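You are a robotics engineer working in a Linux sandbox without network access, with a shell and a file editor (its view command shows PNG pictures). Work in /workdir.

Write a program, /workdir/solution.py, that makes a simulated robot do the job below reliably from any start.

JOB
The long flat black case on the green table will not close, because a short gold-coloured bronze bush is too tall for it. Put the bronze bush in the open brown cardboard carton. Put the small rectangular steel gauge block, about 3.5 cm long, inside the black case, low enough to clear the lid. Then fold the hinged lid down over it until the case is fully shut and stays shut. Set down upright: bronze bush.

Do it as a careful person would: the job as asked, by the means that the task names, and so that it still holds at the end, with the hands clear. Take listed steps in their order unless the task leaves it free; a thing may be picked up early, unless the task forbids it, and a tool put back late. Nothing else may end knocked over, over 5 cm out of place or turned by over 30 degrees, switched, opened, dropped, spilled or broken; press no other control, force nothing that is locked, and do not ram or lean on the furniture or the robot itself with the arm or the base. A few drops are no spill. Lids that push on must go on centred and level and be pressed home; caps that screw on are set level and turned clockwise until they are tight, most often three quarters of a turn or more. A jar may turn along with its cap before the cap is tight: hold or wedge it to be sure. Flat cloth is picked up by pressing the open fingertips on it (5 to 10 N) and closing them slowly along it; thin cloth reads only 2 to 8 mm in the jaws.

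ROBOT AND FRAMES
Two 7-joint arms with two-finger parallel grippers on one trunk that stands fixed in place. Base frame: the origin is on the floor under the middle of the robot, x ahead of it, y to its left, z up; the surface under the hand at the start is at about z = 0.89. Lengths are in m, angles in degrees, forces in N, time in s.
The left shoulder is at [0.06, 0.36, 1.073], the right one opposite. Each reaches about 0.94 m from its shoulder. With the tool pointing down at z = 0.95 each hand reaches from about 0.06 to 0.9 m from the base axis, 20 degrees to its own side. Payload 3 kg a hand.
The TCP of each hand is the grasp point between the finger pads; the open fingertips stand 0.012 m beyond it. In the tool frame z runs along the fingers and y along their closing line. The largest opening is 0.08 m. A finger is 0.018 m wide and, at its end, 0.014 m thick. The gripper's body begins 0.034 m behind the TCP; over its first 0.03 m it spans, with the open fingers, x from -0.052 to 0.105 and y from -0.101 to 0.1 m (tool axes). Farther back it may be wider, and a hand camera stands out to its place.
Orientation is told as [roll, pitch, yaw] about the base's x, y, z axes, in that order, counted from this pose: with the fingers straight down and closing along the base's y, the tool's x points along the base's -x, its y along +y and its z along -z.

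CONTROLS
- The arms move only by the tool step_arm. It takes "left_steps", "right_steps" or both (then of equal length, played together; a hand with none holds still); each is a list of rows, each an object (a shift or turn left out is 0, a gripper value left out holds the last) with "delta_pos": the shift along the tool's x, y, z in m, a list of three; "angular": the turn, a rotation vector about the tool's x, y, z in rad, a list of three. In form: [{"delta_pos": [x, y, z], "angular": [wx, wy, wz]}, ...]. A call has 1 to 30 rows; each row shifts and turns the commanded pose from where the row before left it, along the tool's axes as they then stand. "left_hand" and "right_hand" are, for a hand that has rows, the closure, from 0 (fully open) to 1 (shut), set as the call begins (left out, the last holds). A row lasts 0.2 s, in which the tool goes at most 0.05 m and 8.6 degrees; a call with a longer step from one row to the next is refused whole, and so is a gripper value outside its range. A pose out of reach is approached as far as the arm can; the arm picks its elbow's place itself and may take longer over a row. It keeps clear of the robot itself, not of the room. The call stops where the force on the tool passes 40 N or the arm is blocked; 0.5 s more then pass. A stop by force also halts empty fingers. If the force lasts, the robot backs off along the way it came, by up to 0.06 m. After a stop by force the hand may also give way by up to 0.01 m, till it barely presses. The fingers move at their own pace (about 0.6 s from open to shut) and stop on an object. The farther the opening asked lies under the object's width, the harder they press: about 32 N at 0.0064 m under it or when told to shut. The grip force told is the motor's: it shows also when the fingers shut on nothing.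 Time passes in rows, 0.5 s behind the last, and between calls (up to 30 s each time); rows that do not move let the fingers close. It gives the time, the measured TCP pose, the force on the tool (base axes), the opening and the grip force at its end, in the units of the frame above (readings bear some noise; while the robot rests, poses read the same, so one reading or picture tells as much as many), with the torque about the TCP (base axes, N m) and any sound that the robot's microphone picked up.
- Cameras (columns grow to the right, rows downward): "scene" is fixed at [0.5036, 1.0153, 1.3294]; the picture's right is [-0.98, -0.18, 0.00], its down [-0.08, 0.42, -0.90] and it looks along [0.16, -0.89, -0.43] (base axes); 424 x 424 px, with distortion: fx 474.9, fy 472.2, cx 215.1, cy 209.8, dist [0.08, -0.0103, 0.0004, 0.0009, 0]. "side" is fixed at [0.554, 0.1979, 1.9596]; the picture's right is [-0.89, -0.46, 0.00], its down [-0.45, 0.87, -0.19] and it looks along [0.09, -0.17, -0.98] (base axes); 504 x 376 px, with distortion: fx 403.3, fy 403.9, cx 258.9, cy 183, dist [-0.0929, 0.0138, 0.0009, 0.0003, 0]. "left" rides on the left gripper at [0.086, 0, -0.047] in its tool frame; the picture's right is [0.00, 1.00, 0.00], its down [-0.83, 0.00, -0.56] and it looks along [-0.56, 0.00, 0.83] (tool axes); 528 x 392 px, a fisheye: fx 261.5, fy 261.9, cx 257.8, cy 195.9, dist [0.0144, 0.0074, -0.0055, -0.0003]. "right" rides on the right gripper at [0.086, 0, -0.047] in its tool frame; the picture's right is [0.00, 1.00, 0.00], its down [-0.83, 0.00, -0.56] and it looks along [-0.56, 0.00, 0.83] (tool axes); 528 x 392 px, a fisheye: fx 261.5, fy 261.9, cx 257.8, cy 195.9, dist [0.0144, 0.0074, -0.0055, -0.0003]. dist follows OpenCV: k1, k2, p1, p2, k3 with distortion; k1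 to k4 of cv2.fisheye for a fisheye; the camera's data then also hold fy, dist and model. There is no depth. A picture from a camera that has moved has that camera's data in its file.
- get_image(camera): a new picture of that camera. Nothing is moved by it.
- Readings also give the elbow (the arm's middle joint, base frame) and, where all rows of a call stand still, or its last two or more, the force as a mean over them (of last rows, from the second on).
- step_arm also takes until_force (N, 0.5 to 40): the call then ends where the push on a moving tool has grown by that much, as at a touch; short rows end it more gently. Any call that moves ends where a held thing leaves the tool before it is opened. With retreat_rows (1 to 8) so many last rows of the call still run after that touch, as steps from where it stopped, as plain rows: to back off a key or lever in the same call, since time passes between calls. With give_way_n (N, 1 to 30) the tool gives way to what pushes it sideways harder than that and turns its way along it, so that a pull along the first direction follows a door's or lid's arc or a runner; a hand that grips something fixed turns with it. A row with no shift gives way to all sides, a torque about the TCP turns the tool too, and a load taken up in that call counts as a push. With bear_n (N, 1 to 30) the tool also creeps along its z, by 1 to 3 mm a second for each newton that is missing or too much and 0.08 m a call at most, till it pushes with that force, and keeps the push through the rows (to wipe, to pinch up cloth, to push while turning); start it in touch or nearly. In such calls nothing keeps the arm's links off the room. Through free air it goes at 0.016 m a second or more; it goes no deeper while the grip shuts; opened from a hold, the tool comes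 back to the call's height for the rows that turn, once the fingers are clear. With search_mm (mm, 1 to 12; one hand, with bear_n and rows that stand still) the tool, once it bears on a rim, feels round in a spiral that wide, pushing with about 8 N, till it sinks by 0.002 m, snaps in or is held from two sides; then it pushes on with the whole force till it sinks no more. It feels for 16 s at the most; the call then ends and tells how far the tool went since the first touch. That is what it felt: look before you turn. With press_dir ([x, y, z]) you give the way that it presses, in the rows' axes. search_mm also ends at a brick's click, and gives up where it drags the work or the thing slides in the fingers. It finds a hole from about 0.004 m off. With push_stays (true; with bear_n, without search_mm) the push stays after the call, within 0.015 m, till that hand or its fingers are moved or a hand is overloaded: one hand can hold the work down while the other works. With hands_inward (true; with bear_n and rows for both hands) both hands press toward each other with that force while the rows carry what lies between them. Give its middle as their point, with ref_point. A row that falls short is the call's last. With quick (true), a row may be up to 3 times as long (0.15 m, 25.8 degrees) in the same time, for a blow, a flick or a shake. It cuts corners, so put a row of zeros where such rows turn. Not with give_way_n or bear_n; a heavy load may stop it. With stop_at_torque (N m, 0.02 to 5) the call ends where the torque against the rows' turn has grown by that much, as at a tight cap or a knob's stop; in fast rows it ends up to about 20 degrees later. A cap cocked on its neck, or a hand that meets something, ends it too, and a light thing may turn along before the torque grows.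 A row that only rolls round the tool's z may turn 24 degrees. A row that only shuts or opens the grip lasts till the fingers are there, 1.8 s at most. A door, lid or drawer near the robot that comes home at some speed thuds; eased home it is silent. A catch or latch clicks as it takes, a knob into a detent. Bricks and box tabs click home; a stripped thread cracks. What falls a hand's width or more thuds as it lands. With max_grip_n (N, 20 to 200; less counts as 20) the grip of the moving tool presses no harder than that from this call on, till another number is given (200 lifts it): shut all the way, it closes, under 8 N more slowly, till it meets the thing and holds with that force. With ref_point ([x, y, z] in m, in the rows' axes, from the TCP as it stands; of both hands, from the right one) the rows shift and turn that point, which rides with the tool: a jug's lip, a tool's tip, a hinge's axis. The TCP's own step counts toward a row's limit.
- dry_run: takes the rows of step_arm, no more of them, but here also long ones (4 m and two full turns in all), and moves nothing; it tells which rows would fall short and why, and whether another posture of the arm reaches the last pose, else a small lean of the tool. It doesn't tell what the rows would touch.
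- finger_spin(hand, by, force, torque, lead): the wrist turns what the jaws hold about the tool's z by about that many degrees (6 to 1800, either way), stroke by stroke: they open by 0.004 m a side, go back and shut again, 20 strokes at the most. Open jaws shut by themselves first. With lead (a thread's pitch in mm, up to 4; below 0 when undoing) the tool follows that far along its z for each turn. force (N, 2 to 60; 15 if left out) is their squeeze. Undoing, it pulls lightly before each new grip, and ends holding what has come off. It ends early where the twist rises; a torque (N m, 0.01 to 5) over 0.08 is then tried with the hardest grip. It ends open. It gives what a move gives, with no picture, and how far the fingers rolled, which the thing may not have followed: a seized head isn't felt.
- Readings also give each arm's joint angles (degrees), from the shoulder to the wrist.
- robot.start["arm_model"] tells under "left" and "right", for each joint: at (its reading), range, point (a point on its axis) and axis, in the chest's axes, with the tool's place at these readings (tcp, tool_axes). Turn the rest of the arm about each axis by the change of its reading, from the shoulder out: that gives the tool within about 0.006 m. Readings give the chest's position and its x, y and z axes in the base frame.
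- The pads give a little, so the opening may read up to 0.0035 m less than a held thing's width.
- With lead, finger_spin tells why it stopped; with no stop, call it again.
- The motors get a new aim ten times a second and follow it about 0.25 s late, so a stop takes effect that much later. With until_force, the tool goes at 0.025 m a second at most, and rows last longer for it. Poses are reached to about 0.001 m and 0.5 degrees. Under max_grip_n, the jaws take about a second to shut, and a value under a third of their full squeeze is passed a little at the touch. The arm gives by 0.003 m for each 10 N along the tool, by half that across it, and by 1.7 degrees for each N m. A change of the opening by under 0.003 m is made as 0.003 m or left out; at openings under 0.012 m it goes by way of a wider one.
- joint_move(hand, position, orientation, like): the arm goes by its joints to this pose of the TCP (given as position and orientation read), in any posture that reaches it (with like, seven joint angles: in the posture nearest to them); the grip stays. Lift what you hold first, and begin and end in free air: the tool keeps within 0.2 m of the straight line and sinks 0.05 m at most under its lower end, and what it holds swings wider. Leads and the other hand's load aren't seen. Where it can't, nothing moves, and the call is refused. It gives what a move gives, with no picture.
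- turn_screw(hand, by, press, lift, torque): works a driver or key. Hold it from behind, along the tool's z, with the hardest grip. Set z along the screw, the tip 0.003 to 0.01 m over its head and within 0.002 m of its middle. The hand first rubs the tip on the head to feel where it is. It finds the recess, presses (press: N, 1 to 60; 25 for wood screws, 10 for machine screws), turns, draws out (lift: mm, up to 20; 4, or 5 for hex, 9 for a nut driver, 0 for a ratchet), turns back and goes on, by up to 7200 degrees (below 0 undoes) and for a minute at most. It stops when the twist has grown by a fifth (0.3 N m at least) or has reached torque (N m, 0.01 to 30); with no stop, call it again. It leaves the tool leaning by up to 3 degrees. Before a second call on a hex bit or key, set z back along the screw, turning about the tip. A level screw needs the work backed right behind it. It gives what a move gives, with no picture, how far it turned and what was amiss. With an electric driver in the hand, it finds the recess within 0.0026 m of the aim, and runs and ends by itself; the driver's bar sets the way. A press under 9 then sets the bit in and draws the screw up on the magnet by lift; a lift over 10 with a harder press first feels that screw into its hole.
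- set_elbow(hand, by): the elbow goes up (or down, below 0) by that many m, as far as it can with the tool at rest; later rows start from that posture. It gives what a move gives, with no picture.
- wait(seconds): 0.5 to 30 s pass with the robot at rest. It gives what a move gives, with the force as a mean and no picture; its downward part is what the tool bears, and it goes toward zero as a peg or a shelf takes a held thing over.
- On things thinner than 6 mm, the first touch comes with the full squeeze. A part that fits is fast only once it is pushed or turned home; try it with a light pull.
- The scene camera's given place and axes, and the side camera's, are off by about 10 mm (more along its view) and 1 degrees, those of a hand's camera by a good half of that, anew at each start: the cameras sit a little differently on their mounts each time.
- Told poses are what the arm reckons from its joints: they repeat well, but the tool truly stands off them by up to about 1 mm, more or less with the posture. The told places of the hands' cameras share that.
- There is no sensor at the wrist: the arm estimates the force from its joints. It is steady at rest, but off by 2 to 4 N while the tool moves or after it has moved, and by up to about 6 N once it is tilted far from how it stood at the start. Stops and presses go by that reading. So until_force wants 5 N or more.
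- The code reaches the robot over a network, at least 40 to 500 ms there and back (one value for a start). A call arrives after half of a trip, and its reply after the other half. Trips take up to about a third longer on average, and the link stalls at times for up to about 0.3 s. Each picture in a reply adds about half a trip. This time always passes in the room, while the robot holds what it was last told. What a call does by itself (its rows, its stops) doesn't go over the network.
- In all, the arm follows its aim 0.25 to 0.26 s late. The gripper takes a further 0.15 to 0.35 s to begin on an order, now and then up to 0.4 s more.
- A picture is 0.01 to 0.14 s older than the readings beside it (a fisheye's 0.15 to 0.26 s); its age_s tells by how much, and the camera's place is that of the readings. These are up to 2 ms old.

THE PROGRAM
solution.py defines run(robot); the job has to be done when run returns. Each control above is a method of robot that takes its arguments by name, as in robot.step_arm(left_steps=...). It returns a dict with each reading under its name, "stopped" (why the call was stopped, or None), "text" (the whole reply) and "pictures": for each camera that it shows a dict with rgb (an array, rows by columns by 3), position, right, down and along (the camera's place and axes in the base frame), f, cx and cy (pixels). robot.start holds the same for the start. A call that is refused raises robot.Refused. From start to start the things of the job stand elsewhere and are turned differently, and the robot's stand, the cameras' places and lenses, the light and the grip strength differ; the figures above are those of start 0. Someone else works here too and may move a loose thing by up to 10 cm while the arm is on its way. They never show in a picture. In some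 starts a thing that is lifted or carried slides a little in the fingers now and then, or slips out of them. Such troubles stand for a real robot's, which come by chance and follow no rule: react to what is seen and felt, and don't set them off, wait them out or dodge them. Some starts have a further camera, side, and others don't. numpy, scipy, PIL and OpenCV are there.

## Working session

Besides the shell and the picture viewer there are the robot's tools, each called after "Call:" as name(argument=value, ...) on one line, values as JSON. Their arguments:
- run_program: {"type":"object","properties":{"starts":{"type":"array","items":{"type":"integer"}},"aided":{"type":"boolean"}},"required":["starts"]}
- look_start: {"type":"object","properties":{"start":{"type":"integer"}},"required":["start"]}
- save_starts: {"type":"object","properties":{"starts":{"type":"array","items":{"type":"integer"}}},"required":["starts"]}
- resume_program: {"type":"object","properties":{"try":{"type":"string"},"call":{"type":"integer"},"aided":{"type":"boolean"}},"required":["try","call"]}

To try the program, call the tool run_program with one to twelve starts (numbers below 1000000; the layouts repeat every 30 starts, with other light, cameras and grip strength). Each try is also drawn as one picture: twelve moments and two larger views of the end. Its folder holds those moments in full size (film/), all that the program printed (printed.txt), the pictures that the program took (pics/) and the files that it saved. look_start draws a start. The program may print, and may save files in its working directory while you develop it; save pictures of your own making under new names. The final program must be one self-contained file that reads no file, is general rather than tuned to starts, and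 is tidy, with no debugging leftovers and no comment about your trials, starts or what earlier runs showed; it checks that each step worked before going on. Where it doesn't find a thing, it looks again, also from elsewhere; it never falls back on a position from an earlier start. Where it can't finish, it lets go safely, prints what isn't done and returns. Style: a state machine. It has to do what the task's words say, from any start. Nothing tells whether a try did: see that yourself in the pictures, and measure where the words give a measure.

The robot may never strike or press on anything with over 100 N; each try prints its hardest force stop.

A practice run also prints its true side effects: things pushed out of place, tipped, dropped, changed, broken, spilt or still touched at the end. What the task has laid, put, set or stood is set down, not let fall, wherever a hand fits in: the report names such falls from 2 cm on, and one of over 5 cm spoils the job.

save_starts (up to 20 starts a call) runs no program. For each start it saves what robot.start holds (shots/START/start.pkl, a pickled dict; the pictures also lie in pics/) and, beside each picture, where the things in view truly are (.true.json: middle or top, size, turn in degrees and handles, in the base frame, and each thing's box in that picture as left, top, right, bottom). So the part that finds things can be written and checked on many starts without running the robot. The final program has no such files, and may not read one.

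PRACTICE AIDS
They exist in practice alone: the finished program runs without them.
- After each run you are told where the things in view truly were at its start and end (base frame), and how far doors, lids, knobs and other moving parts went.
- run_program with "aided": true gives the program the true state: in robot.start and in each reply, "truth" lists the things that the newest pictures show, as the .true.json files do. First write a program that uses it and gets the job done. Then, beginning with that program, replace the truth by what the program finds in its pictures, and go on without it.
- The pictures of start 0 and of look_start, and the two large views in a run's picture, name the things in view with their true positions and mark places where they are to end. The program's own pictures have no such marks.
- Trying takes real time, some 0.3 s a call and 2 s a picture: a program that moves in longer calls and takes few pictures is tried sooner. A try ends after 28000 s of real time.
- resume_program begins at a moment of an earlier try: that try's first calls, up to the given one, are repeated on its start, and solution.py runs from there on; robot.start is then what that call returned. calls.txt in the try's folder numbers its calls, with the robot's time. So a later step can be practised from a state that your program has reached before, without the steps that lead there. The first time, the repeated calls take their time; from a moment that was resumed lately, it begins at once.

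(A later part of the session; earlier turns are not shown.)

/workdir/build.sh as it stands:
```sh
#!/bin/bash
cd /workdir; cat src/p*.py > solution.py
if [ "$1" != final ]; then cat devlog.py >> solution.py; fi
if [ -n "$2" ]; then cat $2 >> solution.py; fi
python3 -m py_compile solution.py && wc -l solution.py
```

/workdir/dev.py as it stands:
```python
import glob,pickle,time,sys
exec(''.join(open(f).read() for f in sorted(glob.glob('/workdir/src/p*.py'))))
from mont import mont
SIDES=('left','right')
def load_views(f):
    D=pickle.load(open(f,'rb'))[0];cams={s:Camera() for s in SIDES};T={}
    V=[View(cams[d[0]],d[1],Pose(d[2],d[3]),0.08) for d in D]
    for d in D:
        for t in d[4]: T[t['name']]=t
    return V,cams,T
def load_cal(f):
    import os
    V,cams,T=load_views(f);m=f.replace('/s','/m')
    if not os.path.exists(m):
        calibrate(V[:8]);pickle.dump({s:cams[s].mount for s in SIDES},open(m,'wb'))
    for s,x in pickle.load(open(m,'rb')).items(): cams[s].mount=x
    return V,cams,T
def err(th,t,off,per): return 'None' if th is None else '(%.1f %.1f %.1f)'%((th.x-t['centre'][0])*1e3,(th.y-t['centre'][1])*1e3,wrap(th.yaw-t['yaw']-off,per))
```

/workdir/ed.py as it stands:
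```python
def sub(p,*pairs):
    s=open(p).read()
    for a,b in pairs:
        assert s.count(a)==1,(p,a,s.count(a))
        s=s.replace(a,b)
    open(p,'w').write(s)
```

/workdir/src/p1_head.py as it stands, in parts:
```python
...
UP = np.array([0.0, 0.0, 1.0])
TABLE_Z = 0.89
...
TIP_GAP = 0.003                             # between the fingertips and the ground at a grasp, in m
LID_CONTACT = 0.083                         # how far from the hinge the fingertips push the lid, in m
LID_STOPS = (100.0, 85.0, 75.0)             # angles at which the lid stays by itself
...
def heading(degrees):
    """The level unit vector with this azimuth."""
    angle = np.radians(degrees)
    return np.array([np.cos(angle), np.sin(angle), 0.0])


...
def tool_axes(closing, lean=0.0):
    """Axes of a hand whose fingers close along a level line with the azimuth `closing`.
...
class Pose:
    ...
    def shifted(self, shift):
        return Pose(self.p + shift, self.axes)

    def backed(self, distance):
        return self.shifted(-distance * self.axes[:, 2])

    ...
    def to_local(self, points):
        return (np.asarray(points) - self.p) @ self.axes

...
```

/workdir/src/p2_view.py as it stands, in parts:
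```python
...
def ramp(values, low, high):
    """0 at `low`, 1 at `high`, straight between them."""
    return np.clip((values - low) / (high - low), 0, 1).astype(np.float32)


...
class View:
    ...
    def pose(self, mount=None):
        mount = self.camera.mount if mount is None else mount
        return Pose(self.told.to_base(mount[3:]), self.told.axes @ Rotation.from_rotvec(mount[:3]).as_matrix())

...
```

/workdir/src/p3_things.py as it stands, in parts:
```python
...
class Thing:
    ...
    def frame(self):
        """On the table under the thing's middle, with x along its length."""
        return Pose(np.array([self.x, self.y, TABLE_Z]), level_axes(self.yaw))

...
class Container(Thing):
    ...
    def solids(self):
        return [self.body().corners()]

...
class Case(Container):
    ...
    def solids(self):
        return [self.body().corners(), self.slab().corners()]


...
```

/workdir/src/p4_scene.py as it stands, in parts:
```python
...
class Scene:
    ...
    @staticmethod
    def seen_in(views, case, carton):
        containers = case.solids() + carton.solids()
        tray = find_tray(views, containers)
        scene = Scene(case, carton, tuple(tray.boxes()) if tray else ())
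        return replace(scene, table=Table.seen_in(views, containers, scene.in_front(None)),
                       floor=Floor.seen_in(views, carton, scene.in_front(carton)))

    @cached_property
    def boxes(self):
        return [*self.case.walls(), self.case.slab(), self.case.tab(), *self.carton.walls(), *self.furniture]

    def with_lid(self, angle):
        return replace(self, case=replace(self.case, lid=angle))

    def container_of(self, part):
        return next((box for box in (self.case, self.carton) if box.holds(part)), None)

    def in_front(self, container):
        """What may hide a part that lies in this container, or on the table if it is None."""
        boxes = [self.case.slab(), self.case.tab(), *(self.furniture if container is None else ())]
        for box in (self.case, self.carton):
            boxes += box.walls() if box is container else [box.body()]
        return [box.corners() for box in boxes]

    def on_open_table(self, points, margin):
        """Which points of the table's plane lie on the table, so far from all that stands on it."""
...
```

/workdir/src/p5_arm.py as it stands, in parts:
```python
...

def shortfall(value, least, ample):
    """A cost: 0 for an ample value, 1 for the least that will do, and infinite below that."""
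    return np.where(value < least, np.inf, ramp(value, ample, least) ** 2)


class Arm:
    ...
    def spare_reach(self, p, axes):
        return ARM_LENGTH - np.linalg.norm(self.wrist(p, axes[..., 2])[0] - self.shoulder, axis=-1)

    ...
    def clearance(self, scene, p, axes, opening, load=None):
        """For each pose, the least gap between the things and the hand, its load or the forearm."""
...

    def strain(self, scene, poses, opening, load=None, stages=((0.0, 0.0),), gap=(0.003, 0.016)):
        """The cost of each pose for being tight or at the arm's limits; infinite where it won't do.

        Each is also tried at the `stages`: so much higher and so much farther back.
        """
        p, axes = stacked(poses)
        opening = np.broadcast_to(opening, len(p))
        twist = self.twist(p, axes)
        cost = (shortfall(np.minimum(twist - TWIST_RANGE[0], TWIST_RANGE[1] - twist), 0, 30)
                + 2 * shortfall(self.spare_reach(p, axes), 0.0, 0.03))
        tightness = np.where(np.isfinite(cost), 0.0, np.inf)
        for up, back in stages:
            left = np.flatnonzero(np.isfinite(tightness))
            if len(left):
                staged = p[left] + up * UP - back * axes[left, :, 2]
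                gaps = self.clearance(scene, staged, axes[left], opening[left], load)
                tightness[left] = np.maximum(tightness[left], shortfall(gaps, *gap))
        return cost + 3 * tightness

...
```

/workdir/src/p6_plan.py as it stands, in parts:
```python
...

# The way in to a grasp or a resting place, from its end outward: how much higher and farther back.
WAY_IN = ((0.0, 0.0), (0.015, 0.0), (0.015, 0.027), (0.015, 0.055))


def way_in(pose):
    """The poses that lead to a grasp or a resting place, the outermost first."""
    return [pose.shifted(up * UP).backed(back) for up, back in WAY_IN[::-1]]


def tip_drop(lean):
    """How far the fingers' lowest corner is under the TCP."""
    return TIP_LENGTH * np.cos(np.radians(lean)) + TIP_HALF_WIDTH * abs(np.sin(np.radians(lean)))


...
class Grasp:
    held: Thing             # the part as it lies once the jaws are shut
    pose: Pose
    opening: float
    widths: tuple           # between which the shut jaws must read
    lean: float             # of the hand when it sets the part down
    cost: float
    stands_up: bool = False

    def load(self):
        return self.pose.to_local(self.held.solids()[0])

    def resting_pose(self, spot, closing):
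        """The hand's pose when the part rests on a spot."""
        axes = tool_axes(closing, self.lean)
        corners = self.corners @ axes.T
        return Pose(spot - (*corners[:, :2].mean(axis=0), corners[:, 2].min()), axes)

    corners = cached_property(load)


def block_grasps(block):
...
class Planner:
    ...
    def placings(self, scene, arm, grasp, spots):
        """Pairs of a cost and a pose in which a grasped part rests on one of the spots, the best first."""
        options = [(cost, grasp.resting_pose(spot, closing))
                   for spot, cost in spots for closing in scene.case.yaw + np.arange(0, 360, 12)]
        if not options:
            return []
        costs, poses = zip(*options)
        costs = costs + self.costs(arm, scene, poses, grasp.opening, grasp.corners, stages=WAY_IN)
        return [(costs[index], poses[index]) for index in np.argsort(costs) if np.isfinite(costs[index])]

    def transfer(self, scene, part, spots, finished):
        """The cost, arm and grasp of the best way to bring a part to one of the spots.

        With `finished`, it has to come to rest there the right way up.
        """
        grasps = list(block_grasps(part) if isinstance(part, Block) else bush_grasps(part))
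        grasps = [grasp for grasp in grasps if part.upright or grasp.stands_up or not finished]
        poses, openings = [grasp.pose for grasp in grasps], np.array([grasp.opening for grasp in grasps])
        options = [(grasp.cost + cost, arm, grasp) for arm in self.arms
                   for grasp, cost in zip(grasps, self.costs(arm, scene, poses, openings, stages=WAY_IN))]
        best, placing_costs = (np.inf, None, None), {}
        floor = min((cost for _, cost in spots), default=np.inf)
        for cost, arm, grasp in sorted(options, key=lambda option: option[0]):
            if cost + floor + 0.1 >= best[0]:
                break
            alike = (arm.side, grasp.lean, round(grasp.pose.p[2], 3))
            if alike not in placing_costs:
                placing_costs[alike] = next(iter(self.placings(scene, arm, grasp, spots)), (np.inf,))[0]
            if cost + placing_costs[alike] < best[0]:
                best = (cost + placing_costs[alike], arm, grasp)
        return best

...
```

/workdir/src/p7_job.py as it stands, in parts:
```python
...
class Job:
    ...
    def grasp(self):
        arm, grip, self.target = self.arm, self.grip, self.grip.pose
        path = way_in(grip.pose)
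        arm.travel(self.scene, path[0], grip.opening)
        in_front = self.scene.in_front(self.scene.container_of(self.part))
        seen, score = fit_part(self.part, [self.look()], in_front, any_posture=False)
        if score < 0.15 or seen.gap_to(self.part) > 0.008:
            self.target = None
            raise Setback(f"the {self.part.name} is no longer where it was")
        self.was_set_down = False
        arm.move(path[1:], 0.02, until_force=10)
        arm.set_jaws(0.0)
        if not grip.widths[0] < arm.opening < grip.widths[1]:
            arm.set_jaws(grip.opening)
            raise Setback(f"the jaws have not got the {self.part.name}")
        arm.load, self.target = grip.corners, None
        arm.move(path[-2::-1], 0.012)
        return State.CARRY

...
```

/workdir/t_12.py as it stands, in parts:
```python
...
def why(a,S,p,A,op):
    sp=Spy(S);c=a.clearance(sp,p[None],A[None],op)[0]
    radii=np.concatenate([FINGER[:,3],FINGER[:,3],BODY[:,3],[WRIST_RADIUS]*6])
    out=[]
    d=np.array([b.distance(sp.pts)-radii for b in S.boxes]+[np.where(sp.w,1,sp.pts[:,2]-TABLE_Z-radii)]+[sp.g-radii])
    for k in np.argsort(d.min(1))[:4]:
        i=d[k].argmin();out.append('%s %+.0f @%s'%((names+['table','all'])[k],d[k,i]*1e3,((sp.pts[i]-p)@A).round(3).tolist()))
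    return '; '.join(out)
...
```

```bash
cd /workdir && python3 - <<'E'
from ed import sub
sub('src/p1_head.py',('''LID_CONTACT =''','''WAY_IN = (0.055, 0.027, 0.0)                # how far back the hand is on its way to a grasp or a resting place, in m
RISE = 0.015                                # how much higher it is on that way, in m
LID_CONTACT ='''))
sub('src/p5_arm.py',('''load=None, stages=((0.0, 0.0),), gap=(0.003, 0.016)):''','''load=None, rise=None, gap=(0.002, 0.016)):'''),
('''        Each is also tried at the `stages`: so much higher and so much farther back.
''','''        With a `rise`, the way in to each pose counts as well.
'''),
('''        for up, back in stages:
''','''        stages = [p] if rise is None else [p] + [p + np.multiply.outer(rise, UP) - back * axes[..., 2] for back in WAY_IN]
        for staged in stages:
'''),
('''                staged = p[left] + up * UP - back * axes[left, :, 2]
                gaps = self.clearance(scene, staged, axes[left], opening[left], load)''','''                gaps = self.clearance(scene, staged[left], axes[left], opening[left], load)'''))
sub('src/p6_plan.py',('''# The way in to a grasp or a resting place, from its end outward: how much higher and farther back.
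WAY_IN = ((0.0, 0.0), (0.015, 0.0), (0.015, 0.027), (0.015, 0.055))


def way_in(pose):
    """The poses that lead to a grasp or a resting place, the outermost first."""
    return [pose.shifted(up * UP).backed(back) for up, back in WAY_IN[::-1]]
''','''def way_in(pose, rise=RISE):
    """The poses that lead to a grasp or a resting place, the outermost first."""
    return [pose.shifted(rise * UP).backed(back) for back in WAY_IN] + [pose]
'''),
('''    def load(self):
        return self.pose.to_local(self.held.solids()[0])

''','''    @cached_property
    def corners(self):
        """The held part's corners in the tool frame."""
        return self.pose.to_local(self.held.solids()[0])

    @property
    def rise(self):
        """A hand that lies low comes in along its fingers, as it may have to reach under something."""
        return RISE if self.pose.axes[2, 2] < -np.cos(np.radians(42)) else 0.0

'''),
('''
    corners = cached_property(load)
''',''),
("grasp.corners, stages=WAY_IN)","grasp.corners, rise=RISE)"),
('''        poses, openings = [grasp.pose for grasp in grasps], np.array([grasp.opening for grasp in grasps])
''','''        poses, openings, rises = zip(*((grasp.pose, grasp.opening, grasp.rise) for grasp in grasps))
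'''),
("poses, openings, stages=WAY_IN))]","poses, openings, rise=rises))]"))
sub('src/p7_job.py',("path = way_in(grip.pose)","path = way_in(grip.pose, grip.rise)"))
E
python3 t_plan.py data/s12.pkl data/s0.pkl; python3 t_12.py | head -0
cat >> t_12.py <<'E'
  print()
  for lean in (-50,-48,-47,-46,-45,-44):
    for c in (82,86,89,93):
        A=tool_axes(c+180,lean)
        p=np.array([0.924,0.032,TABLE_Z+TIP_GAP+tip_drop(lean)])-0.004*heading(c-90)
        print(lean,c,'%.1f'%(a.spare_reach(p,A)*1e3),[round(a.clearance(S,(p-b*A[:,2])[None],A[None],0.048)[0]*1e3) for b in (0,.027,.055)],why(a,S,p,A,0.048)[:130])
E
python3 t_12.py | tail -24
```

```text
data/s12.pkl
   GRASP direct True lid 104 left lean 14->14 closing 0 z 0.914 open 0.047 cost 0.22 total 0.73 3.6s skew 0
         [ 0.66  -0.017  0.914] closing 0 gap 0.025 reach 0.123 twist -61
         [0.572 0.322 0.913] closing 63 gap 0.016 reach 0.337 twist -26
   GRASP direct True lid 104 left lean -47->-47 closing -92 z 0.908 open 0.058 cost 3.29 total 8.84 1.1s skew 0
         [0.919 0.031 0.908] closing -92 gap 0.004 reach 0.002 twist -148
         [ 0.736 -0.009  0.912] closing 171 gap 0.007 reach 0.073 twist 94
   lid right [ 0.66  -0.131  0.983] -177.375
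data/s0.pkl
   GRASP direct True lid 103 left lean 0->0 closing 20 z 0.920 open 0.047 cost 0.56 total 1.08 6.5s skew 0
         [ 0.661 -0.065  0.92 ] closing 20 gap 0.012 reach 0.070 twist -35
         [0.739 0.449 0.919] closing 111 gap 0.012 reach 0.120 twist 14
   GRASP direct True lid 103 left lean -28->-28 closing -94 z 0.908 open 0.045 cost 1.03 total 2.22 1.2s skew 16
         [0.902 0.207 0.908] closing -94 gap 0.009 reach 0.038 twist -172
         [ 0.662 -0.061  0.912] closing 147 gap 0.011 reach 0.069 twist 86
   lid right [ 0.661 -0.18   0.983] -177.00000000000003
-50 82 6.3 [-5, 3, 17] cw -5 @[-0.109, 0.027, -0.208]; all -5 @[-0.109, 0.027, -0.208]; kw -2 @[-0.122, -0.055, -0.273]; traytop -0 @[0.009, -0.09, -0.04
-50 86 5.0 [-7, 6, 16] cw -7 @[-0.112, 0.014, -0.208]; all -7 @[-0.112, 0.014, -0.208]; kw +2 @[-0.116, -0.07, -0.272]; traytop +4 @[0.003, -0.044, -0.02
-50 89 3.7 [-8, 7, 14] cw -8 @[-0.112, 0.005, -0.208]; all -8 @[-0.112, 0.005, -0.208]; kw +5 @[-0.111, -0.081, -0.27]; traytop +5 @[0.003, -0.032, -0.02
-50 93 1.4 [-8, 8, 8] cw -8 @[-0.112, -0.007, -0.208]; all -8 @[-0.112, -0.007, -0.208]; traytop +6 @[0.003, -0.032, -0.02]; table +8 @[-0.042, -0.005, 
-48 82 4.7 [-2, 3, 17] all -2 @[0.009, -0.09, -0.046]; traytop -2 @[0.009, -0.09, -0.046]; cw +3 @[-0.108, 0.03, -0.208]; kw +4 @[-0.125, -0.054, -0.271]
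-48 86 3.3 [1, 5, 18] cw +1 @[-0.111, 0.017, -0.208]; all +1 @[-0.111, 0.017, -0.208]; traytop +3 @[0.003, -0.044, -0.02]; kw +8 @[-0.12, -0.069, -0.27]
-48 89 1.9 [0, 6, 16] cw +0 @[-0.112, 0.008, -0.208]; all +0 @[-0.112, 0.008, -0.208]; traytop +4 @[0.003, -0.032, -0.02]; table +10 @[-0.042, -0.005, -
-48 93 -0.5 [0, 7, 10] cw +0 @[-0.112, -0.003, -0.208]; all +0 @[-0.112, -0.003, -0.208]; traytop +6 @[0.003, -0.032, -0.02]; table +10 @[-0.042, -0.005,
-47 82 3.8 [-2, 3, 17] all -2 @[0.009, -0.09, -0.046]; traytop -2 @[0.009, -0.09, -0.046]; cw +7 @[-0.108, 0.031, -0.208]; kw +7 @[-0.127, -0.053, -0.27]
-47 86 2.3 [3, 5, 19] all +3 @[0.003, -0.044, -0.02]; traytop +3 @[0.003, -0.044, -0.02]; cw +5 @[-0.111, 0.018, -0.208]; kw +11 @[-0.122, -0.068, -0.26
-47 89 0.9 [4, 6, 17] all +4 @[0.003, -0.032, -0.02]; traytop +4 @[0.003, -0.032, -0.02]; cw +5 @[-0.112, 0.009, -0.208]; table +11 @[-0.042, -0.005, -0
-47 93 -1.5 [5, 7, 12] cw +5 @[-0.112, -0.002, -0.208]; all +5 @[-0.112, -0.002, -0.208]; traytop +5 @[0.003, -0.032, -0.02]; table +11 @[-0.042, -0.005,
-46 82 2.8 [-3, 2, 16] all -3 @[0.009, -0.09, -0.046]; traytop -3 @[0.009, -0.09, -0.046]; kw +11 @[-0.129, -0.052, -0.269]; cw +12 @[-0.108, 0.032, -0.2
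-46 86 1.3 [3, 4, 18] all +3 @[0.003, -0.044, -0.02]; traytop +3 @[0.003, -0.044, -0.02]; cw +9 @[-0.111, 0.02, -0.208]; table +12 @[-0.042, -0.005, -0.
-46 89 -0.2 [4, 6, 18] all +4 @[0.003, -0.032, -0.02]; traytop +4 @[0.003, -0.032, -0.02]; cw +9 @[-0.112, 0.011, -0.208]; table +12 @[-0.042, -0.005, -0
-46 93 -2.6 [5, 7, 13] all +5 @[0.003, -0.032, -0.02]; traytop +5 @[0.003, -0.032, -0.02]; cw +9 @[-0.112, -0.0, -0.208]; table +12 @[-0.042, -0.005, -0.
-45 82 1.8 [-4, 2, 15] all -4 @[0.009, -0.09, -0.046]; traytop -4 @[0.009, -0.09, -0.046]; table +14 @[-0.042, -0.005, -0.053]; kw +14 @[-0.13, -0.052, -
-45 86 0.2 [2, 4, 18] all +2 @[0.003, -0.044, -0.02]; traytop +2 @[0.003, -0.044, -0.02]; cw +14 @[-0.11, 0.021, -0.208]; table +14 @[-0.042, -0.005, -0
-45 89 -1.3 [3, 5, 19] all +3 @[0.003, -0.032, -0.02]; traytop +3 @[0.003, -0.032, -0.02]; cw +13 @[-0.112, 0.012, -0.208]; table +14 @[-0.042, -0.005, -
-45 93 -3.8 [4, 6, 14] all +4 @[0.003, -0.032, -0.02]; traytop +4 @[0.003, -0.032, -0.02]; cw +13 @[-0.112, 0.001, -0.208]; table +14 @[-0.042, -0.005, -
-44 82 0.6 [-4, 1, 15] all -4 @[0.009, -0.09, -0.046]; traytop -4 @[0.009, -0.09, -0.046]; table +15 @[-0.042, -0.005, -0.053]; kw +17 @[-0.132, -0.051, 
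-44 86 -1.0 [2, 3, 17] all +2 @[0.003, -0.044, -0.02]; traytop +2 @[0.003, -0.044, -0.02]; table +15 @[-0.042, -0.005, -0.053]; cw +18 @[-0.11, 0.022, -0
-44 89 -2.5 [3, 5, 19] all +3 @[0.003, -0.032, -0.02]; traytop +3 @[0.003, -0.032, -0.02]; table +15 @[-0.042, -0.005, -0.053]; cw +17 @[-0.112, 0.013, -
-44 93 -5.0 [4, 6, 16] all +4 @[0.003, -0.032, -0.02]; traytop +4 @[0.003, -0.032, -0.02]; table +15 @[-0.042, -0.005, -0.053]; tab +16 @[0.0, 0.07, -0.1Exception ignored on flushing sys.stdout:
BrokenPipeError: [Errno 32] Broken pipe
```

```bash
cd /workdir && python3 - <<'E'
from ed import sub
sub('src/p5_arm.py',('''def shortfall(value, least, ample):
    """A cost: 0 for an ample value, 1 for the least that will do, and infinite below that."""
    return np.where(value < least, np.inf, ramp(value, ample, least) ** 2)
''','''def shortfall(value, least, ample, slack=0.0):
    """A cost: 0 for an ample value and 1 for the least that will do; steep in the slack below, then infinite."""
    cost = ramp(value, ample, least) ** 2 + 8 * ramp(value, least, least - slack - 1e-9)
    return np.where(value < least - slack, np.inf, cost)
'''),("0.0, 0.03))","0.0, 0.03, slack=0.003))"),("shortfall(gaps, *gap))","shortfall(gaps, *gap, slack=0.005))"))
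E
python3 t_plan.py data/s12.pkl && ./build.sh
```

```text
data/s12.pkl
   GRASP direct True lid 104 left lean 14->14 closing 0 z 0.914 open 0.047 cost 0.22 total 0.73 5.1s skew 0
         [ 0.66  -0.017  0.914] closing 0 gap 0.025 reach 0.123 twist -61
         [0.572 0.322 0.913] closing 63 gap 0.016 reach 0.337 twist -26
   GRASP direct True lid 104 left lean -47->-47 closing -92 z 0.908 open 0.058 cost 3.29 total 8.84 1.2s skew 0
         [0.919 0.031 0.908] closing -92 gap 0.004 reach 0.002 twist -148
         [ 0.736 -0.009  0.912] closing 171 gap 0.007 reach 0.073 twist 94
   lid right [ 0.66  -0.131  0.983] -177.375
1638 solution.py
```

Call:
run_program(starts=[42,31,46,41,33,48,55,43], aided=true)

```text
start 42: the program ran to its end; ended at 238 s after 77 calls; force stops 0; side effects: none; picture: runs/008_start42/film.png
truly, at the start (base frame, m): bronze bush middle [0.659, -0.015, 0.906], turned 90.0 degrees; parts carton top [0.573, 0.271, 0.893], turned 68.0 degrees; gauge block middle [0.924, 0.032, 0.897], turned -160.0 degrees; gauge case top [0.659, -0.015, 0.894], turned 93.0 degrees; gauge case lid middle [0.664, -0.084, 0.955], turned to 105.0 degrees (shut 0.0, open 105.0); marker pen middle [0.541, 0.177, 0.902], turned 91.0 degrees; open parts carton middle [0.573, 0.271, 0.92], turned 68.0 degrees; job list sheet middle [0.559, -0.275, 0.893], its own corners [[0.441, -0.399, 0.893], [0.65, -0.42, 0.893], [0.677, -0.151, 0.893], [0.468, -0.131, 0.893]], 100% lying open; red clipboard middle [0.559, -0.262, 0.896], turned 84.0 degrees; red clipboard clip middle [0.573, -0.132, 0.901], turned to -0.0 degrees (shut 0.0, open 28.0); black gauge case middle [0.659, -0.015, 0.899], turned 93.0 degrees; packing list sheet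 middle [0.861, -0.291, 0.89], its own corners [[0.943, -0.135, 0.89], [0.73, -0.173, 0.891], [0.778, -0.447, 0.89], [0.991, -0.41, 0.89]], 100% lying open; stores slip middle [0.859, -0.048, 0.89], its own corners [[0.912, -0.096, 0.89], [0.896, 0.013, 0.89], [0.807, 0.001, 0.89], [0.823, -0.108, 0.89]], 100% lying open
truly, at the end (base frame, m): bronze bush middle [0.591, 0.319, 0.905], turned 180.0 degrees; parts carton top [0.573, 0.271, 0.893], turned 68.0 degrees; gauge block middle [0.738, -0.015, 0.901], turned 106.0 degrees; gauge case top [0.659, -0.015, 0.894], turned 93.0 degrees; gauge case lid middle [0.661, -0.015, 0.914], turned to -0.0 degrees (shut 0.0, open 105.0)
truly, parts that move: gauge case lid turns from 0 (shut) to 105 (open) degrees: 105 at the start, -0 to 105 on the way, -0 at the end; red clipboard clip turns from 0 (shut) to 28 (open) degrees: -0 at the start, -0 to -0 on the way, -0 at the end
grasp: the jaws have not got the bronze bush
The job is done.
t 237.6 pictures 25 surveys 1

start 31: the program ran to its end; ended at 328 s after 114 calls; force stops 0; side effects: none; picture: runs/008_start31/film.png
truly, at the start (base frame, m): bronze bush middle [0.659, -0.065, 0.906], turned 90.0 degrees; parts carton top [0.751, 0.457, 0.893], turned 75.0 degrees; gauge block middle [0.734, -0.161, 0.897], turned -43.0 degrees; gauge case top [0.659, -0.065, 0.894], turned 93.0 degrees; gauge case lid middle [0.664, -0.134, 0.955], turned to 105.0 degrees (shut 0.0, open 105.0); red clipboard clip middle [0.573, -0.182, 0.901], turned to -0.0 degrees (shut 0.0, open 28.0); marker pen middle [0.73, 0.36, 0.902], turned 98.0 degrees; red clipboard middle [0.559, -0.312, 0.896], turned 84.0 degrees; job list sheet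 middle [0.559, -0.325, 0.893], its own corners [[0.441, -0.449, 0.893], [0.65, -0.47, 0.893], [0.677, -0.201, 0.893], [0.468, -0.181, 0.893]], 100% lying open; black gauge case middle [0.659, -0.065, 0.899], turned 93.0 degrees; open parts carton middle [0.751, 0.457, 0.92], turned 75.0 degrees; packing list sheet middle [0.861, -0.341, 0.89], its own corners [[0.943, -0.185, 0.89], [0.73, -0.223, 0.891], [0.778, -0.497, 0.89], [0.991, -0.46, 0.89]], 100% lying open; stores slip middle [0.859, -0.098, 0.89], its own corners [[0.912, -0.146, 0.89], [0.896, -0.037, 0.89], [0.807, -0.049, 0.89], [0.823, -0.158, 0.89]], 100% lying open
truly, at the end (base frame, m): bronze bush middle [0.744, 0.512, 0.905], turned 165.0 degrees; parts carton top [0.751, 0.457, 0.893], turned 75.0 degrees; gauge block middle [0.654, -0.059, 0.901], turned -154.0 degrees; gauge case top [0.659, -0.065, 0.894], turned 93.0 degrees; gauge case lid middle [0.661, -0.065, 0.914], turned to -0.0 degrees (shut 0.0, open 105.0); job list sheet middle [0.559, -0.325, 0.893], its own corners [[0.441, -0.449, 0.893], [0.65, -0.47, 0.893], [0.677, -0.201, 0.893], [0.468, -0.181, 0.893]], 100% lying open; red clipboard middle [0.559, -0.312, 0.896], turned 84.0 degrees
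truly, parts that move: gauge case lid turns from 0 (shut) to 105 (open) degrees: 105 at the start, -0 to 105 on the way, -0 at the end; red clipboard clip turns from 0 (shut) to 28 (open) degrees: -0 at the start, -0 to -0 on the way, -0 at the end
carry: the case or the carton is not as it was
inspect: the case or the carton is not as it was
The job is done.
t 328.0 pictures 41 surveys 3

start 46: the program ran to its end; ended at 216 s after 71 calls; force stops 0; side effects: none; picture: runs/008_start46/film.png
truly, at the start (base frame, m): bronze bush middle [0.709, -0.065, 0.906], turned 90.0 degrees; parts carton top [0.719, 0.4, 0.893], turned -80.0 degrees; gauge block middle [0.898, -0.171, 0.897], turned 115.0 degrees; gauge case top [0.709, -0.065, 0.894], turned 93.0 degrees; gauge case lid middle [0.714, -0.134, 0.955], turned to 105.0 degrees (shut 0.0, open 105.0); red clipboard middle [0.609, -0.313, 0.896], turned 84.0 degrees; red clipboard clip middle [0.623, -0.182, 0.901], turned to -0.0 degrees (shut 0.0, open 28.0); job list sheet middle [0.609, -0.325, 0.893], its own corners [[0.491, -0.45, 0.893], [0.7, -0.47, 0.893], [0.727, -0.201, 0.893], [0.518, -0.181, 0.893]], 100% lying open; black gauge case middle [0.709, -0.065, 0.899], turned 93.0 degrees; open parts carton middle [0.719, 0.4, 0.92], turned -80.0 degrees
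truly, at the end (base frame, m): bronze bush middle [0.742, 0.357, 0.905], turned 9.0 degrees; parts carton top [0.719, 0.4, 0.893], turned -80.0 degrees; gauge block middle [0.635, -0.083, 0.901], turned 4.0 degrees; gauge case top [0.709, -0.066, 0.894], turned 93.0 degrees; gauge case lid middle [0.711, -0.066, 0.914], turned to -0.0 degrees (shut 0.0, open 105.0)
truly, parts that move: gauge case lid turns from 0 (shut) to 105 (open) degrees: 105 at the start, -0 to 105 on the way, -0 at the end; red clipboard clip turns from 0 (shut) to 28 (open) degrees: -0 at the start, -0 to -0 on the way, -0 at the end
carry: the hand fell short
The job is done.
t 216.4 pictures 22 surveys 1

start 41: the program ran to its end; ended at 317 s after 140 calls; force stops 0; side effects: bronze bush tipped; picture: runs/008_start41/film.png
truly, at the start (base frame, m): bronze bush middle [0.42, -0.513, 0.906], turned 45.0 degrees; parts carton top [0.745, -0.139, 0.893], turned 1.0 degrees; gauge block middle [0.632, -0.492, 0.897], turned -151.0 degrees; gauge case top [0.42, -0.513, 0.894], turned 48.0 degrees; gauge case lid middle [0.375, -0.564, 0.955], turned to 105.0 degrees (shut 0.0, open 105.0); black gauge case middle [0.42, -0.513, 0.899], turned 48.0 degrees; red clipboard clip middle [0.276, -0.534, 0.901], turned to -0.0 degrees (shut 0.0, open 28.0); marker pen middle [0.645, -0.146, 0.902], turned 24.0 degrees; red clipboard middle [0.174, -0.616, 0.896], turned 39.0 degrees; job list sheet middle [0.165, -0.625, 0.893], its own corners [[-0.006, -0.63, 0.893], [0.127, -0.792, 0.893], [0.336, -0.621, 0.893], [0.203, -0.459, 0.893]], 100% lying open; stores slip middle [0.538, -0.677, 0.89], its own corners [[0.541, -0.748, 0.89], [0.607, -0.66, 0.89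], [0.535, -0.606, 0.89], [0.469, -0.694, 0.89]], 100% lying open; open parts carton middle [0.745, -0.139, 0.92], turned 1.0 degrees
truly, at the end (base frame, m): bronze bush middle [0.394, -0.505, 0.906], turned -43.0 degrees; parts carton top [0.745, -0.139, 0.893], turned 1.0 degrees; gauge block middle [0.632, -0.492, 0.897], turned -151.0 degrees; gauge case top [0.42, -0.513, 0.894], turned 48.0 degrees; gauge case lid middle [0.375, -0.564, 0.955], turned to 105.0 degrees (shut 0.0, open 105.0); black gauge case middle [0.42, -0.513, 0.899], turned 48.0 degrees; red clipboard clip middle [0.276, -0.534, 0.901], turned to -0.0 degrees (shut 0.0, open 28.0); stores slip middle [0.538, -0.677, 0.89], its own corners [[0.541, -0.748, 0.89], [0.607, -0.66, 0.89], [0.535, -0.606, 0.89], [0.469, -0.694, 0.89]], 100% lying open; red clipboard middle [0.174, -0.616, 0.896], turned 39.0 degrees; job list sheet middle [0.165, -0.625, 0.893], its own corners [[-0.006, -0.63, 0.893], [0.127, -0.792, 0.893], [0.336, -0.621, 0.893], [0.203, -0.459, 0.893]], 100% lying open; lid middle [0.657, -0.828, 1.09], turned 45.0 degrees
truly, parts that move: gauge case lid turns from 0 (shut) to 105 (open) degrees: 105 at the start, 105 to 105 on the way, 105 at the end; red clipboard clip turns from 0 (shut) to 28 (open) degrees: -0 at the start, -0 to -0 on the way, -0 at the end
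grasp: the jaws have not got the bronze bush
grasp: the part has slipped out of the fingers
grasp: the bronze bush is no longer where it was
grasp: the bronze bush is no longer where it was
grasp: the bronze bush is no longer where it was
grasp: the bronze bush is no longer where it was
grasp: the bronze bush is no longer where it was
grasp: the bronze bush is no longer where it was
grasp: the bronze bush is no longer where it was
grasp: the bronze bush is no longer where it was
grasp: the bronze bush is no longer where it was
grasp: the bronze bush is no longer where it was
grasp: the bronze bush is no longer where it was
grasp: the bronze bush is no longer where it was
grasp: the bronze bush is no longer where it was
grasp: the bronze bush is no longer where it was
Not done: the bronze bush is not standing in the carton; the gauge block is not in the case; the case is not shut.
t 316.9 pictures 58 surveys 1

start 33: the program ran to its end; ended at 258 s after 79 calls; force stops 0; side effects: none; picture: runs/008_start33/film.png
truly, at the start (base frame, m): bronze bush middle [0.659, -0.015, 0.906], turned 90.0 degrees; parts carton top [0.632, 0.504, 0.893], turned -134.0 degrees; gauge block middle [0.902, 0.113, 0.897], turned 27.0 degrees; gauge case top [0.659, -0.015, 0.894], turned 93.0 degrees; gauge case lid middle [0.664, -0.084, 0.955], turned to 105.0 degrees (shut 0.0, open 105.0); red clipboard middle [0.559, -0.262, 0.896], turned 84.0 degrees; red clipboard clip middle [0.573, -0.132, 0.901], turned to -0.0 degrees (shut 0.0, open 28.0); job list sheet middle [0.559, -0.275, 0.893], its own corners [[0.441, -0.399, 0.893], [0.65, -0.42, 0.893], [0.677, -0.151, 0.893], [0.468, -0.131, 0.893]], 100% lying open; black gauge case middle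 [0.659, -0.015, 0.899], turned 93.0 degrees; open parts carton middle [0.632, 0.504, 0.92], turned -134.0 degrees
truly, at the end (base frame, m): bronze bush middle [0.597, 0.473, 0.905], turned -113.0 degrees; parts carton top [0.632, 0.504, 0.893], turned -134.0 degrees; gauge block middle [0.657, -0.01, 0.901], turned -59.0 degrees; gauge case top [0.659, -0.015, 0.894], turned 93.0 degrees; gauge case lid middle [0.661, -0.015, 0.914], turned to -0.0 degrees (shut 0.0, open 105.0); open parts carton middle [0.632, 0.504, 0.92], turned -134.0 degrees
truly, parts that move: gauge case lid turns from 0 (shut) to 105 (open) degrees: 105 at the start, -0 to 105 on the way, -0 at the end; red clipboard clip turns from 0 (shut) to 28 (open) degrees: -0 at the start, -0 to -0 on the way, -0 at the end
grasp: the jaws have not got the bronze bush
The job is done.
t 257.4 pictures 25 surveys 1

start 48: the program ran to its end; ended at 171 s after 56 calls; force stops 0; side effects: none; picture: runs/008_start48/film.png
truly, at the start (base frame, m): bronze bush middle [0.659, -0.065, 0.906], turned 90.0 degrees; parts carton top [0.691, 0.157, 0.893], turned -176.0 degrees; gauge block middle [0.899, 0.025, 0.897], turned -140.0 degrees; gauge case top [0.659, -0.065, 0.894], turned 93.0 degrees; gauge case lid middle [0.664, -0.134, 0.955], turned to 105.0 degrees (shut 0.0, open 105.0); open parts carton middle [0.691, 0.157, 0.92], turned -176.0 degrees; job list sheet middle [0.559, -0.325, 0.893], its own corners [[0.441, -0.45, 0.893], [0.65, -0.47, 0.893], [0.677, -0.201, 0.893], [0.468, -0.181, 0.893]], 100% lying open; red clipboard middle [0.559, -0.313, 0.896], turned 84.0 degrees; red clipboard clip middle [0.573, -0.182, 0.901], turned to -0.0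 degrees (shut 0.0, open 28.0); marker pen middle [0.79, 0.169, 0.902], turned -153.0 degrees; black gauge case middle [0.659, -0.065, 0.899], turned 93.0 degrees
truly, at the end (base frame, m): bronze bush middle [0.646, 0.155, 0.905], turned 109.0 degrees; parts carton top [0.691, 0.157, 0.893], turned -176.0 degrees; gauge block middle [0.899, 0.025, 0.897], turned -140.0 degrees; gauge case top [0.659, -0.065, 0.894], turned 93.0 degrees; gauge case lid middle [0.664, -0.134, 0.955], turned to 105.0 degrees (shut 0.0, open 105.0); job list sheet middle [0.559, -0.325, 0.893], its own corners [[0.441, -0.45, 0.893], [0.65, -0.47, 0.893], [0.677, -0.201, 0.893], [0.468, -0.181, 0.893]], 100% lying open; red clipboard middle [0.559, -0.313, 0.896], turned 84.0 degrees
truly, parts that move: gauge case lid turns from 0 (shut) to 105 (open) degrees: 105 at the start, 105 to 105 on the way, 105 at the end; red clipboard clip turns from 0 (shut) to 28 (open) degrees: -0 at the start, -0 to -0 on the way, -0 at the end
grasp: the jaws have not got the bronze bush
No hand can take the gauge block.
Not done: the gauge block is not in the case; the case is not shut.
t 170.6 pictures 19 surveys 1

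start 55: the program ran to its end; ended at 463 s after 158 calls; force stops 0; side effects: bronze bush tipped; picture: runs/008_start55/film.png
truly, at the start (base frame, m): bronze bush middle [0.659, -0.165, 0.906], turned 90.0 degrees; parts carton top [0.666, 0.236, 0.893], turned 130.0 degrees; gauge block middle [0.756, -0.249, 0.897], turned 90.0 degrees; gauge case top [0.659, -0.165, 0.894], turned 93.0 degrees; gauge case lid middle [0.664, -0.234, 0.955], turned to 105.0 degrees (shut 0.0, open 105.0); open parts carton middle [0.666, 0.236, 0.92], turned 130.0 degrees; marker pen middle [0.734, 0.163, 0.902], turned 153.0 degrees; red clipboard clip middle [0.573, -0.282, 0.901], turned to -0.0 degrees (shut 0.0, open 28.0); red clipboard middle [0.559, -0.412, 0.896], turned 84.0 degrees; job list sheet middle [0.559, -0.425, 0.893], its own corners [[0.441, -0.549, 0.893], [0.65, -0.57, 0.893], [0.677, -0.301, 0.893], [0.468, -0.281, 0.893]], 100% lying open; black gauge case middle [0.659, -0.165, 0.899], turned 93.0 degrees
truly, at the end (base frame, m): bronze bush middle [0.635, 0.246, 0.905], turned 59.0 degrees; parts carton top [0.666, 0.236, 0.893], turned 130.0 degrees; gauge block middle [0.756, -0.249, 0.897], turned 90.0 degrees; gauge case lid middle [0.664, -0.233, 0.955], turned to 105.0 degrees (shut 0.0, open 105.0); job list sheet middle [0.559, -0.425, 0.893], its own corners [[0.441, -0.549, 0.893], [0.65, -0.57, 0.893], [0.677, -0.301, 0.893], [0.468, -0.281, 0.893]], 100% lying open; red clipboard middle [0.559, -0.412, 0.896], turned 84.0 degrees
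truly, parts that move: gauge case lid turns from 0 (shut) to 105 (open) degrees: 105 at the start, 104.9 to 105 on the way, 105 at the end; red clipboard clip turns from 0 (shut) to 28 (open) degrees: -0 at the start, -0 to -0 on the way, -0 at the end
grasp: the part has slipped out of the fingers
grasp: the gauge block is no longer where it was
grasp: the gauge block is no longer where it was
grasp: the gauge block is no longer where it was
grasp: the gauge block is no longer where it was
grasp: the gauge block is no longer where it was
grasp: the gauge block is no longer where it was
grasp: the gauge block is no longer where it was
grasp: the gauge block is no longer where it was
grasp: the gauge block is no longer where it was
grasp: the gauge block is no longer where it was
grasp: the gauge block is no longer where it was
grasp: the gauge block is no longer where it was
grasp: the gauge block is no longer where it was
grasp: the gauge block is no longer where it was
Not done: the gauge block is not in the case; the case is not shut.
t 462.8 pictures 61 surveys 1

start 43: the program ran to its end; ended at 256 s after 73 calls; force stops 0; side effects: none; picture: runs/008_start43/film.png
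truly, at the start (base frame, m): bronze bush middle [0.659, -0.065, 0.906], turned 90.0 degrees; parts carton top [0.658, 0.183, 0.893], turned -1.0 degrees; gauge block middle [0.794, 0.037, 0.897], turned -55.0 degrees; gauge case top [0.659, -0.065, 0.894], turned 93.0 degrees; gauge case lid middle [0.664, -0.134, 0.955], turned to 105.0 degrees (shut 0.0, open 105.0); job list sheet middle [0.559, -0.325, 0.893], its own corners [[0.441, -0.449, 0.893], [0.65, -0.47, 0.893], [0.677, -0.201, 0.893], [0.468, -0.181, 0.893]], 100% lying open; red clipboard middle [0.559, -0.312, 0.896], turned 84.0 degrees; red clipboard clip middle [0.573, -0.182, 0.901], turned to -0.0 degrees (shut 0.0, open 28.0); marker pen middle [0.558, 0.179, 0.902], turned 22.0 degrees; open parts carton middle [0.658, 0.183, 0.92], turned -1.0 degrees; black gauge case middle [0.659, -0.065, 0.899], turned 93.0 degrees; packing list sheet middle [0.861, -0.341, 0.89], its own corners [[0.943, -0.185, 0.89], [0.73, -0.223, 0.891], [0.778, -0.497, 0.89], [0.991, -0.46, 0.89]], 100% lying open; stores slip middle [0.859, -0.098, 0.89], its own corners [[0.912, -0.146, 0.89], [0.896, -0.037, 0.89], [0.807, -0.049, 0.89], [0.823, -0.158, 0.89]], 100% lying open
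truly, at the end (base frame, m): bronze bush middle [0.679, 0.167, 0.905], turned -129.0 degrees; parts carton top [0.658, 0.183, 0.893], turned -1.0 degrees; gauge block middle [0.659, -0.063, 0.901], turned -153.0 degrees; gauge case top [0.659, -0.065, 0.894], turned 93.0 degrees; gauge case lid middle [0.661, -0.065, 0.914], turned to -0.0 degrees (shut 0.0, open 105.0); job list sheet middle [0.559, -0.325, 0.893], its own corners [[0.441, -0.449, 0.893], [0.65, -0.47, 0.893], [0.677, -0.201, 0.893], [0.468, -0.181, 0.893]], 100% lying open; red clipboard middle [0.559, -0.312, 0.896], turned 84.0 degrees
truly, parts that move: gauge case lid turns from 0 (shut) to 105 (open) degrees: 105 at the start, -0 to 105 on the way, -0 at the end; red clipboard clip turns from 0 (shut) to 28 (open) degrees: -0 at the start, -0 to -0 on the way, -0 at the end
The job is done.
t 255.6 pictures 22 surveys 1
```

```bash
cd /workdir && sed -n '/^SEARCH/,$p' runs/008_start41/log.txt | cut -c1-260 | head -90
```

```text
SEARCH step 0
    search [('Bush[0.4189, -0.5128, 15.0, 0.894, 1.0]', 0.83), ('Bush[0.4189, -0.5126, 5.0, 0.894, 1.0]', 0.82), ('Bush[0.5755, -0.165, 187.5, 0.893, 0.0]', 0.67)]
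    cpu 5.4
INSPECT step 0
      t60.4 l 30 [0.3869, 0.512, 1.2518] [0.0, -0.1, -0.2] F [1.3, -2.4, -1.6] w 0.0799 j7 -21.5  
      t61.8 l 4 [0.3872, 0.5115, 1.2515] [0.1, -0.1, -0.4] F [1.4, -2.8, -2.3] w 0.0799 j7 -21.5  
      t66.2 r 19 [0.4741, -0.5038, 1.0038] [-0.4, 14.8, 9.6] F [-1.1, 0.4, -0.9] w 0.0799 j7 -24.2  
    picture 8
      t69.5 r 12 [0.54, -0.4914, 0.972] [0.1, 30.1, 10.2] F [-1.5, -0.9, -0.7] w 0.0799 j7 -12.6  
    picture 9
    search [('Bush[0.4194, -0.512, 10.0, 0.894, 1.0]', 0.92)]
    truth [('e bush', [0.42, -0.513, 0.906], 45.0, 0), (' block', [0.632, -0.492, 0.897], -151.0, 0), ('se lid', 105.0, None, None), ('e case', [0.42, -0.513, 0.899], 48.0, 0), ('carton', [0.745, -0.139, 0.92], 1.0, 0)]
    cpu 0.6
PLAN step 0
    cpu 2.8
GRASP step 0
    grip right [ 0.4194 -0.512   0.9138] closing -20 lean 14 open 0.047 skew 0 cost 0.22 direct True
      t78.8 r 26 [0.4246, -0.4998, 0.983] [0.0, -14.0, -110.0] F [-0.1, 0.3, -0.2] w 0.047 j7 98.9  
    picture 10
    confirm Bush[0.4194, -0.5135, 21.25, 0.894, 1.0] 0.93
      t82.7 r 6 [0.4191, -0.5116, 0.9139] [-0.1, -14.0, -110.0] F [-0.4, 1.5, -1.1] w 0.047 j7 105.4  
      t84.2 r 2 [0.4191, -0.5116, 0.9139] [0.0, -14.0, -110.0] F [-0.4, 1.6, -1.2] w 0.0 j7 105.4  
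      t85.8 r 2 [0.4191, -0.5116, 0.9139] [0.0, -14.0, -110.0] F [-0.4, 1.5, -1.1] w 0.0473 j7 105.4  
    !! Setback('the jaws have not got the bronze bush')
RECOVER step 0
      t87.6 r 6 [0.4234, -0.4982, 0.9724] [0.0, -14.0, -110.0] F [-0.3, -0.2, -0.8] w 0.0473 j7 99.1  
    cpu 0.0
INSPECT step 0
      t91.7 r 13 [0.4026, -0.5591, 1.0731] [0.0, 14.9, -110.1] F [-1.3, -0.1, -0.7] w 0.0799 j7 66.9  
    picture 11
      t95.0 r 12 [0.4194, -0.4829, 1.0189] [0.0, 0.1, -89.8] F [-1.1, -0.2, 0.0] w 0.0799 j7 65.8  
    picture 12
    search [('Bush[0.3983, -0.466, 10.0, 0.894, 1.0]', 0.9), ('Bush[0.2771, -0.6605, 37.5, 0.89, 0.0]', 0.05)]
    truth [('e bush', [0.399, -0.466, 0.907], 47.0, 0), (' block', [0.632, -0.492, 0.897], -151.0, 0), ('se lid', 105.0, None, None), ('e case', [0.42, -0.513, 0.899], 48.0, 0), ('carton', [0.745, -0.139, 0.92], 1.0, 0)]
    cpu 0.8
PLAN step 0
    cpu 0.8
GRASP step 0
    grip right [ 0.3983 -0.466   0.9134] closing -40 lean -10 open 0.047 skew 0 cost 0.11 direct True
      t100.3 r 14 [0.3922, -0.474, 0.9829] [-0.1, 9.9, -130.1] F [-0.9, 0.1, -0.4] w 0.047 j7 92.5  
    picture 13
    confirm Bush[0.3986, -0.4656, 5.0, 0.894, 1.0] 0.9
      t104.2 r 6 [0.3985, -0.4659, 0.913] [-0.1, 9.9, -130.0] F [-1.4, 0.7, 0.3] w 0.047 j7 89.9  
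      t105.7 r 2 [0.3984, -0.4658, 0.913] [-0.1, 9.9, -130.0] F [-1.3, 1.0, 0.3] w 0.0235 j7 89.9  
      t107.9 r 9 [0.3914, -0.4738, 0.9824] [0.0, 10.3, -130.0] F [-0.6, 0.7, -1.8] w 0.0 j7 92.1 stopped in row 9 (right hand): the held thing left the tool; the commanded pose is now the measured one 
    !! Setback('the part has slipped out of the fingers')
RECOVER step 0
      t108.9 r 2 [0.3914, -0.4738, 0.9824] [0.0, 10.3, -130.0] F [-0.5, 1.1, -1.3] w 0.0 j7 92.1  
    cpu 0.0
INSPECT step 0
      t112.6 r 12 [0.3847, -0.4906, 1.0427] [0.0, 0.0, -110.2] F [-0.5, 0.8, -1.2] w 0.0797 j7 81.9  
    picture 14
      t118.5 r 25 [0.4196, -0.4685, 1.0154] [0.1, 0.1, 10.2] F [-1.2, 0.9, 0.1] w 0.0797 j7 -23.5  
    picture 15
    search [('Bush[0.394, -0.5057, 48.75, 0.894, 0.0]', 0.89)]
    truth [('e bush', [0.394, -0.505, 0.906], -43.0, 89), (' block', [0.632, -0.492, 0.897], -151.0, 0), ('se lid', 105.0, None, None), ('e case', [0.42, -0.513, 0.899], 48.0, 0), ('carton', [0.745, -0.139, 0.92], 1.0, 0)]
    cpu 0.7
PLAN step 0
    cpu 0.8
GRASP step 0
    grip right [ 0.396  -0.5022  0.9117] closing -29 lean -50 open 0.047 skew 12 cost 0.64 direct False
      t126.2 r 28 [0.4073, -0.4822, 0.9767] [0.2, -24.9, -119.4] F [0.0, 1.0, -1.6] w 0.0467 j7 119.3  
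    picture 16
    confirm Bush[0.394, -0.5057, 48.75, 0.894, 0.0] 0.0
    !! Setback('the bronze bush is no longer where it was')
RECOVER step 0
      t127.3 r 2 [0.4075, -0.4813, 0.9804] [0.2, -24.9, -119.4] F [-0.1, 0.9, -1.6] w 0.0467 j7 119.0  
    cpu 0.0
INSPECT step 0
      t131.5 r 15 [0.3773, -0.5526, 1.0729] [0.0, 14.8, -109.9] F [-1.1, 1.2, 0.0] w 0.0797 j7 68.6  
    picture 17
      t134.8 r 12 [0.404, -0.4784, 1.0191] [0.0, 0.2, -110.0] F [-1.1, 0.4, 0.2] w 0.0797 j7 86.5  
    picture 18
    search [('Bush[0.3939, -0.5059, 48.75, 0.894, 0.0]', 0.91), ('Bush[0.3938, -0.506, 48.75, 0.894, 0.0]', 0.91), ('Bush[0.287, -0.6647, -2.5, 0.89, 0.0]', 0.03)]
    truth [('e bush', [0.394, -0.505, 0.906], -43.0, 89), (' block', [0.632, -0.492, 0.897], -151.0, 0), ('se lid', 105.0, None, None), ('e case', [0.42, -0.513, 0.899], 48.0, 0), ('carton', [0.745, -0.139, 0.92], 1.0, 0)]
    cpu 1.1
PLAN step 0
    cpu 0.8
GRASP step 0
    grip right [ 0.3959 -0.5024  0.9117] closing -29 lean -50 open 0.047 skew 12 cost 0.64 direct False
      t139.9 r 13 [0.4073, -0.4815, 0.9772] [0.2, -24.9, -119.3] F [-0.4, 0.1, -0.1] w 0.0467 j7 118.9  
    picture 19
    confirm Bush[0.3939, -0.5059, 48.75, 0.894, 0.0] 0.0
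    !! Setback('the bronze bush is no longer where it was')
RECOVER step 0
      t141.1 r 2 [0.408, -0.4805, 0.9792] [0.2, -24.9, -119.3] F [-0.5, 0.3, -0.5] w 0.0467 j7 118.7  
    cpu 0.0
INSPECT step 0
      t145.2 r 15 [0.3772, -0.5534, 1.0734] [0.0, 14.8, -110.1] F [-0.8, -0.3, -0.5] w 0.0797 j7 67.7  
    picture 20
```

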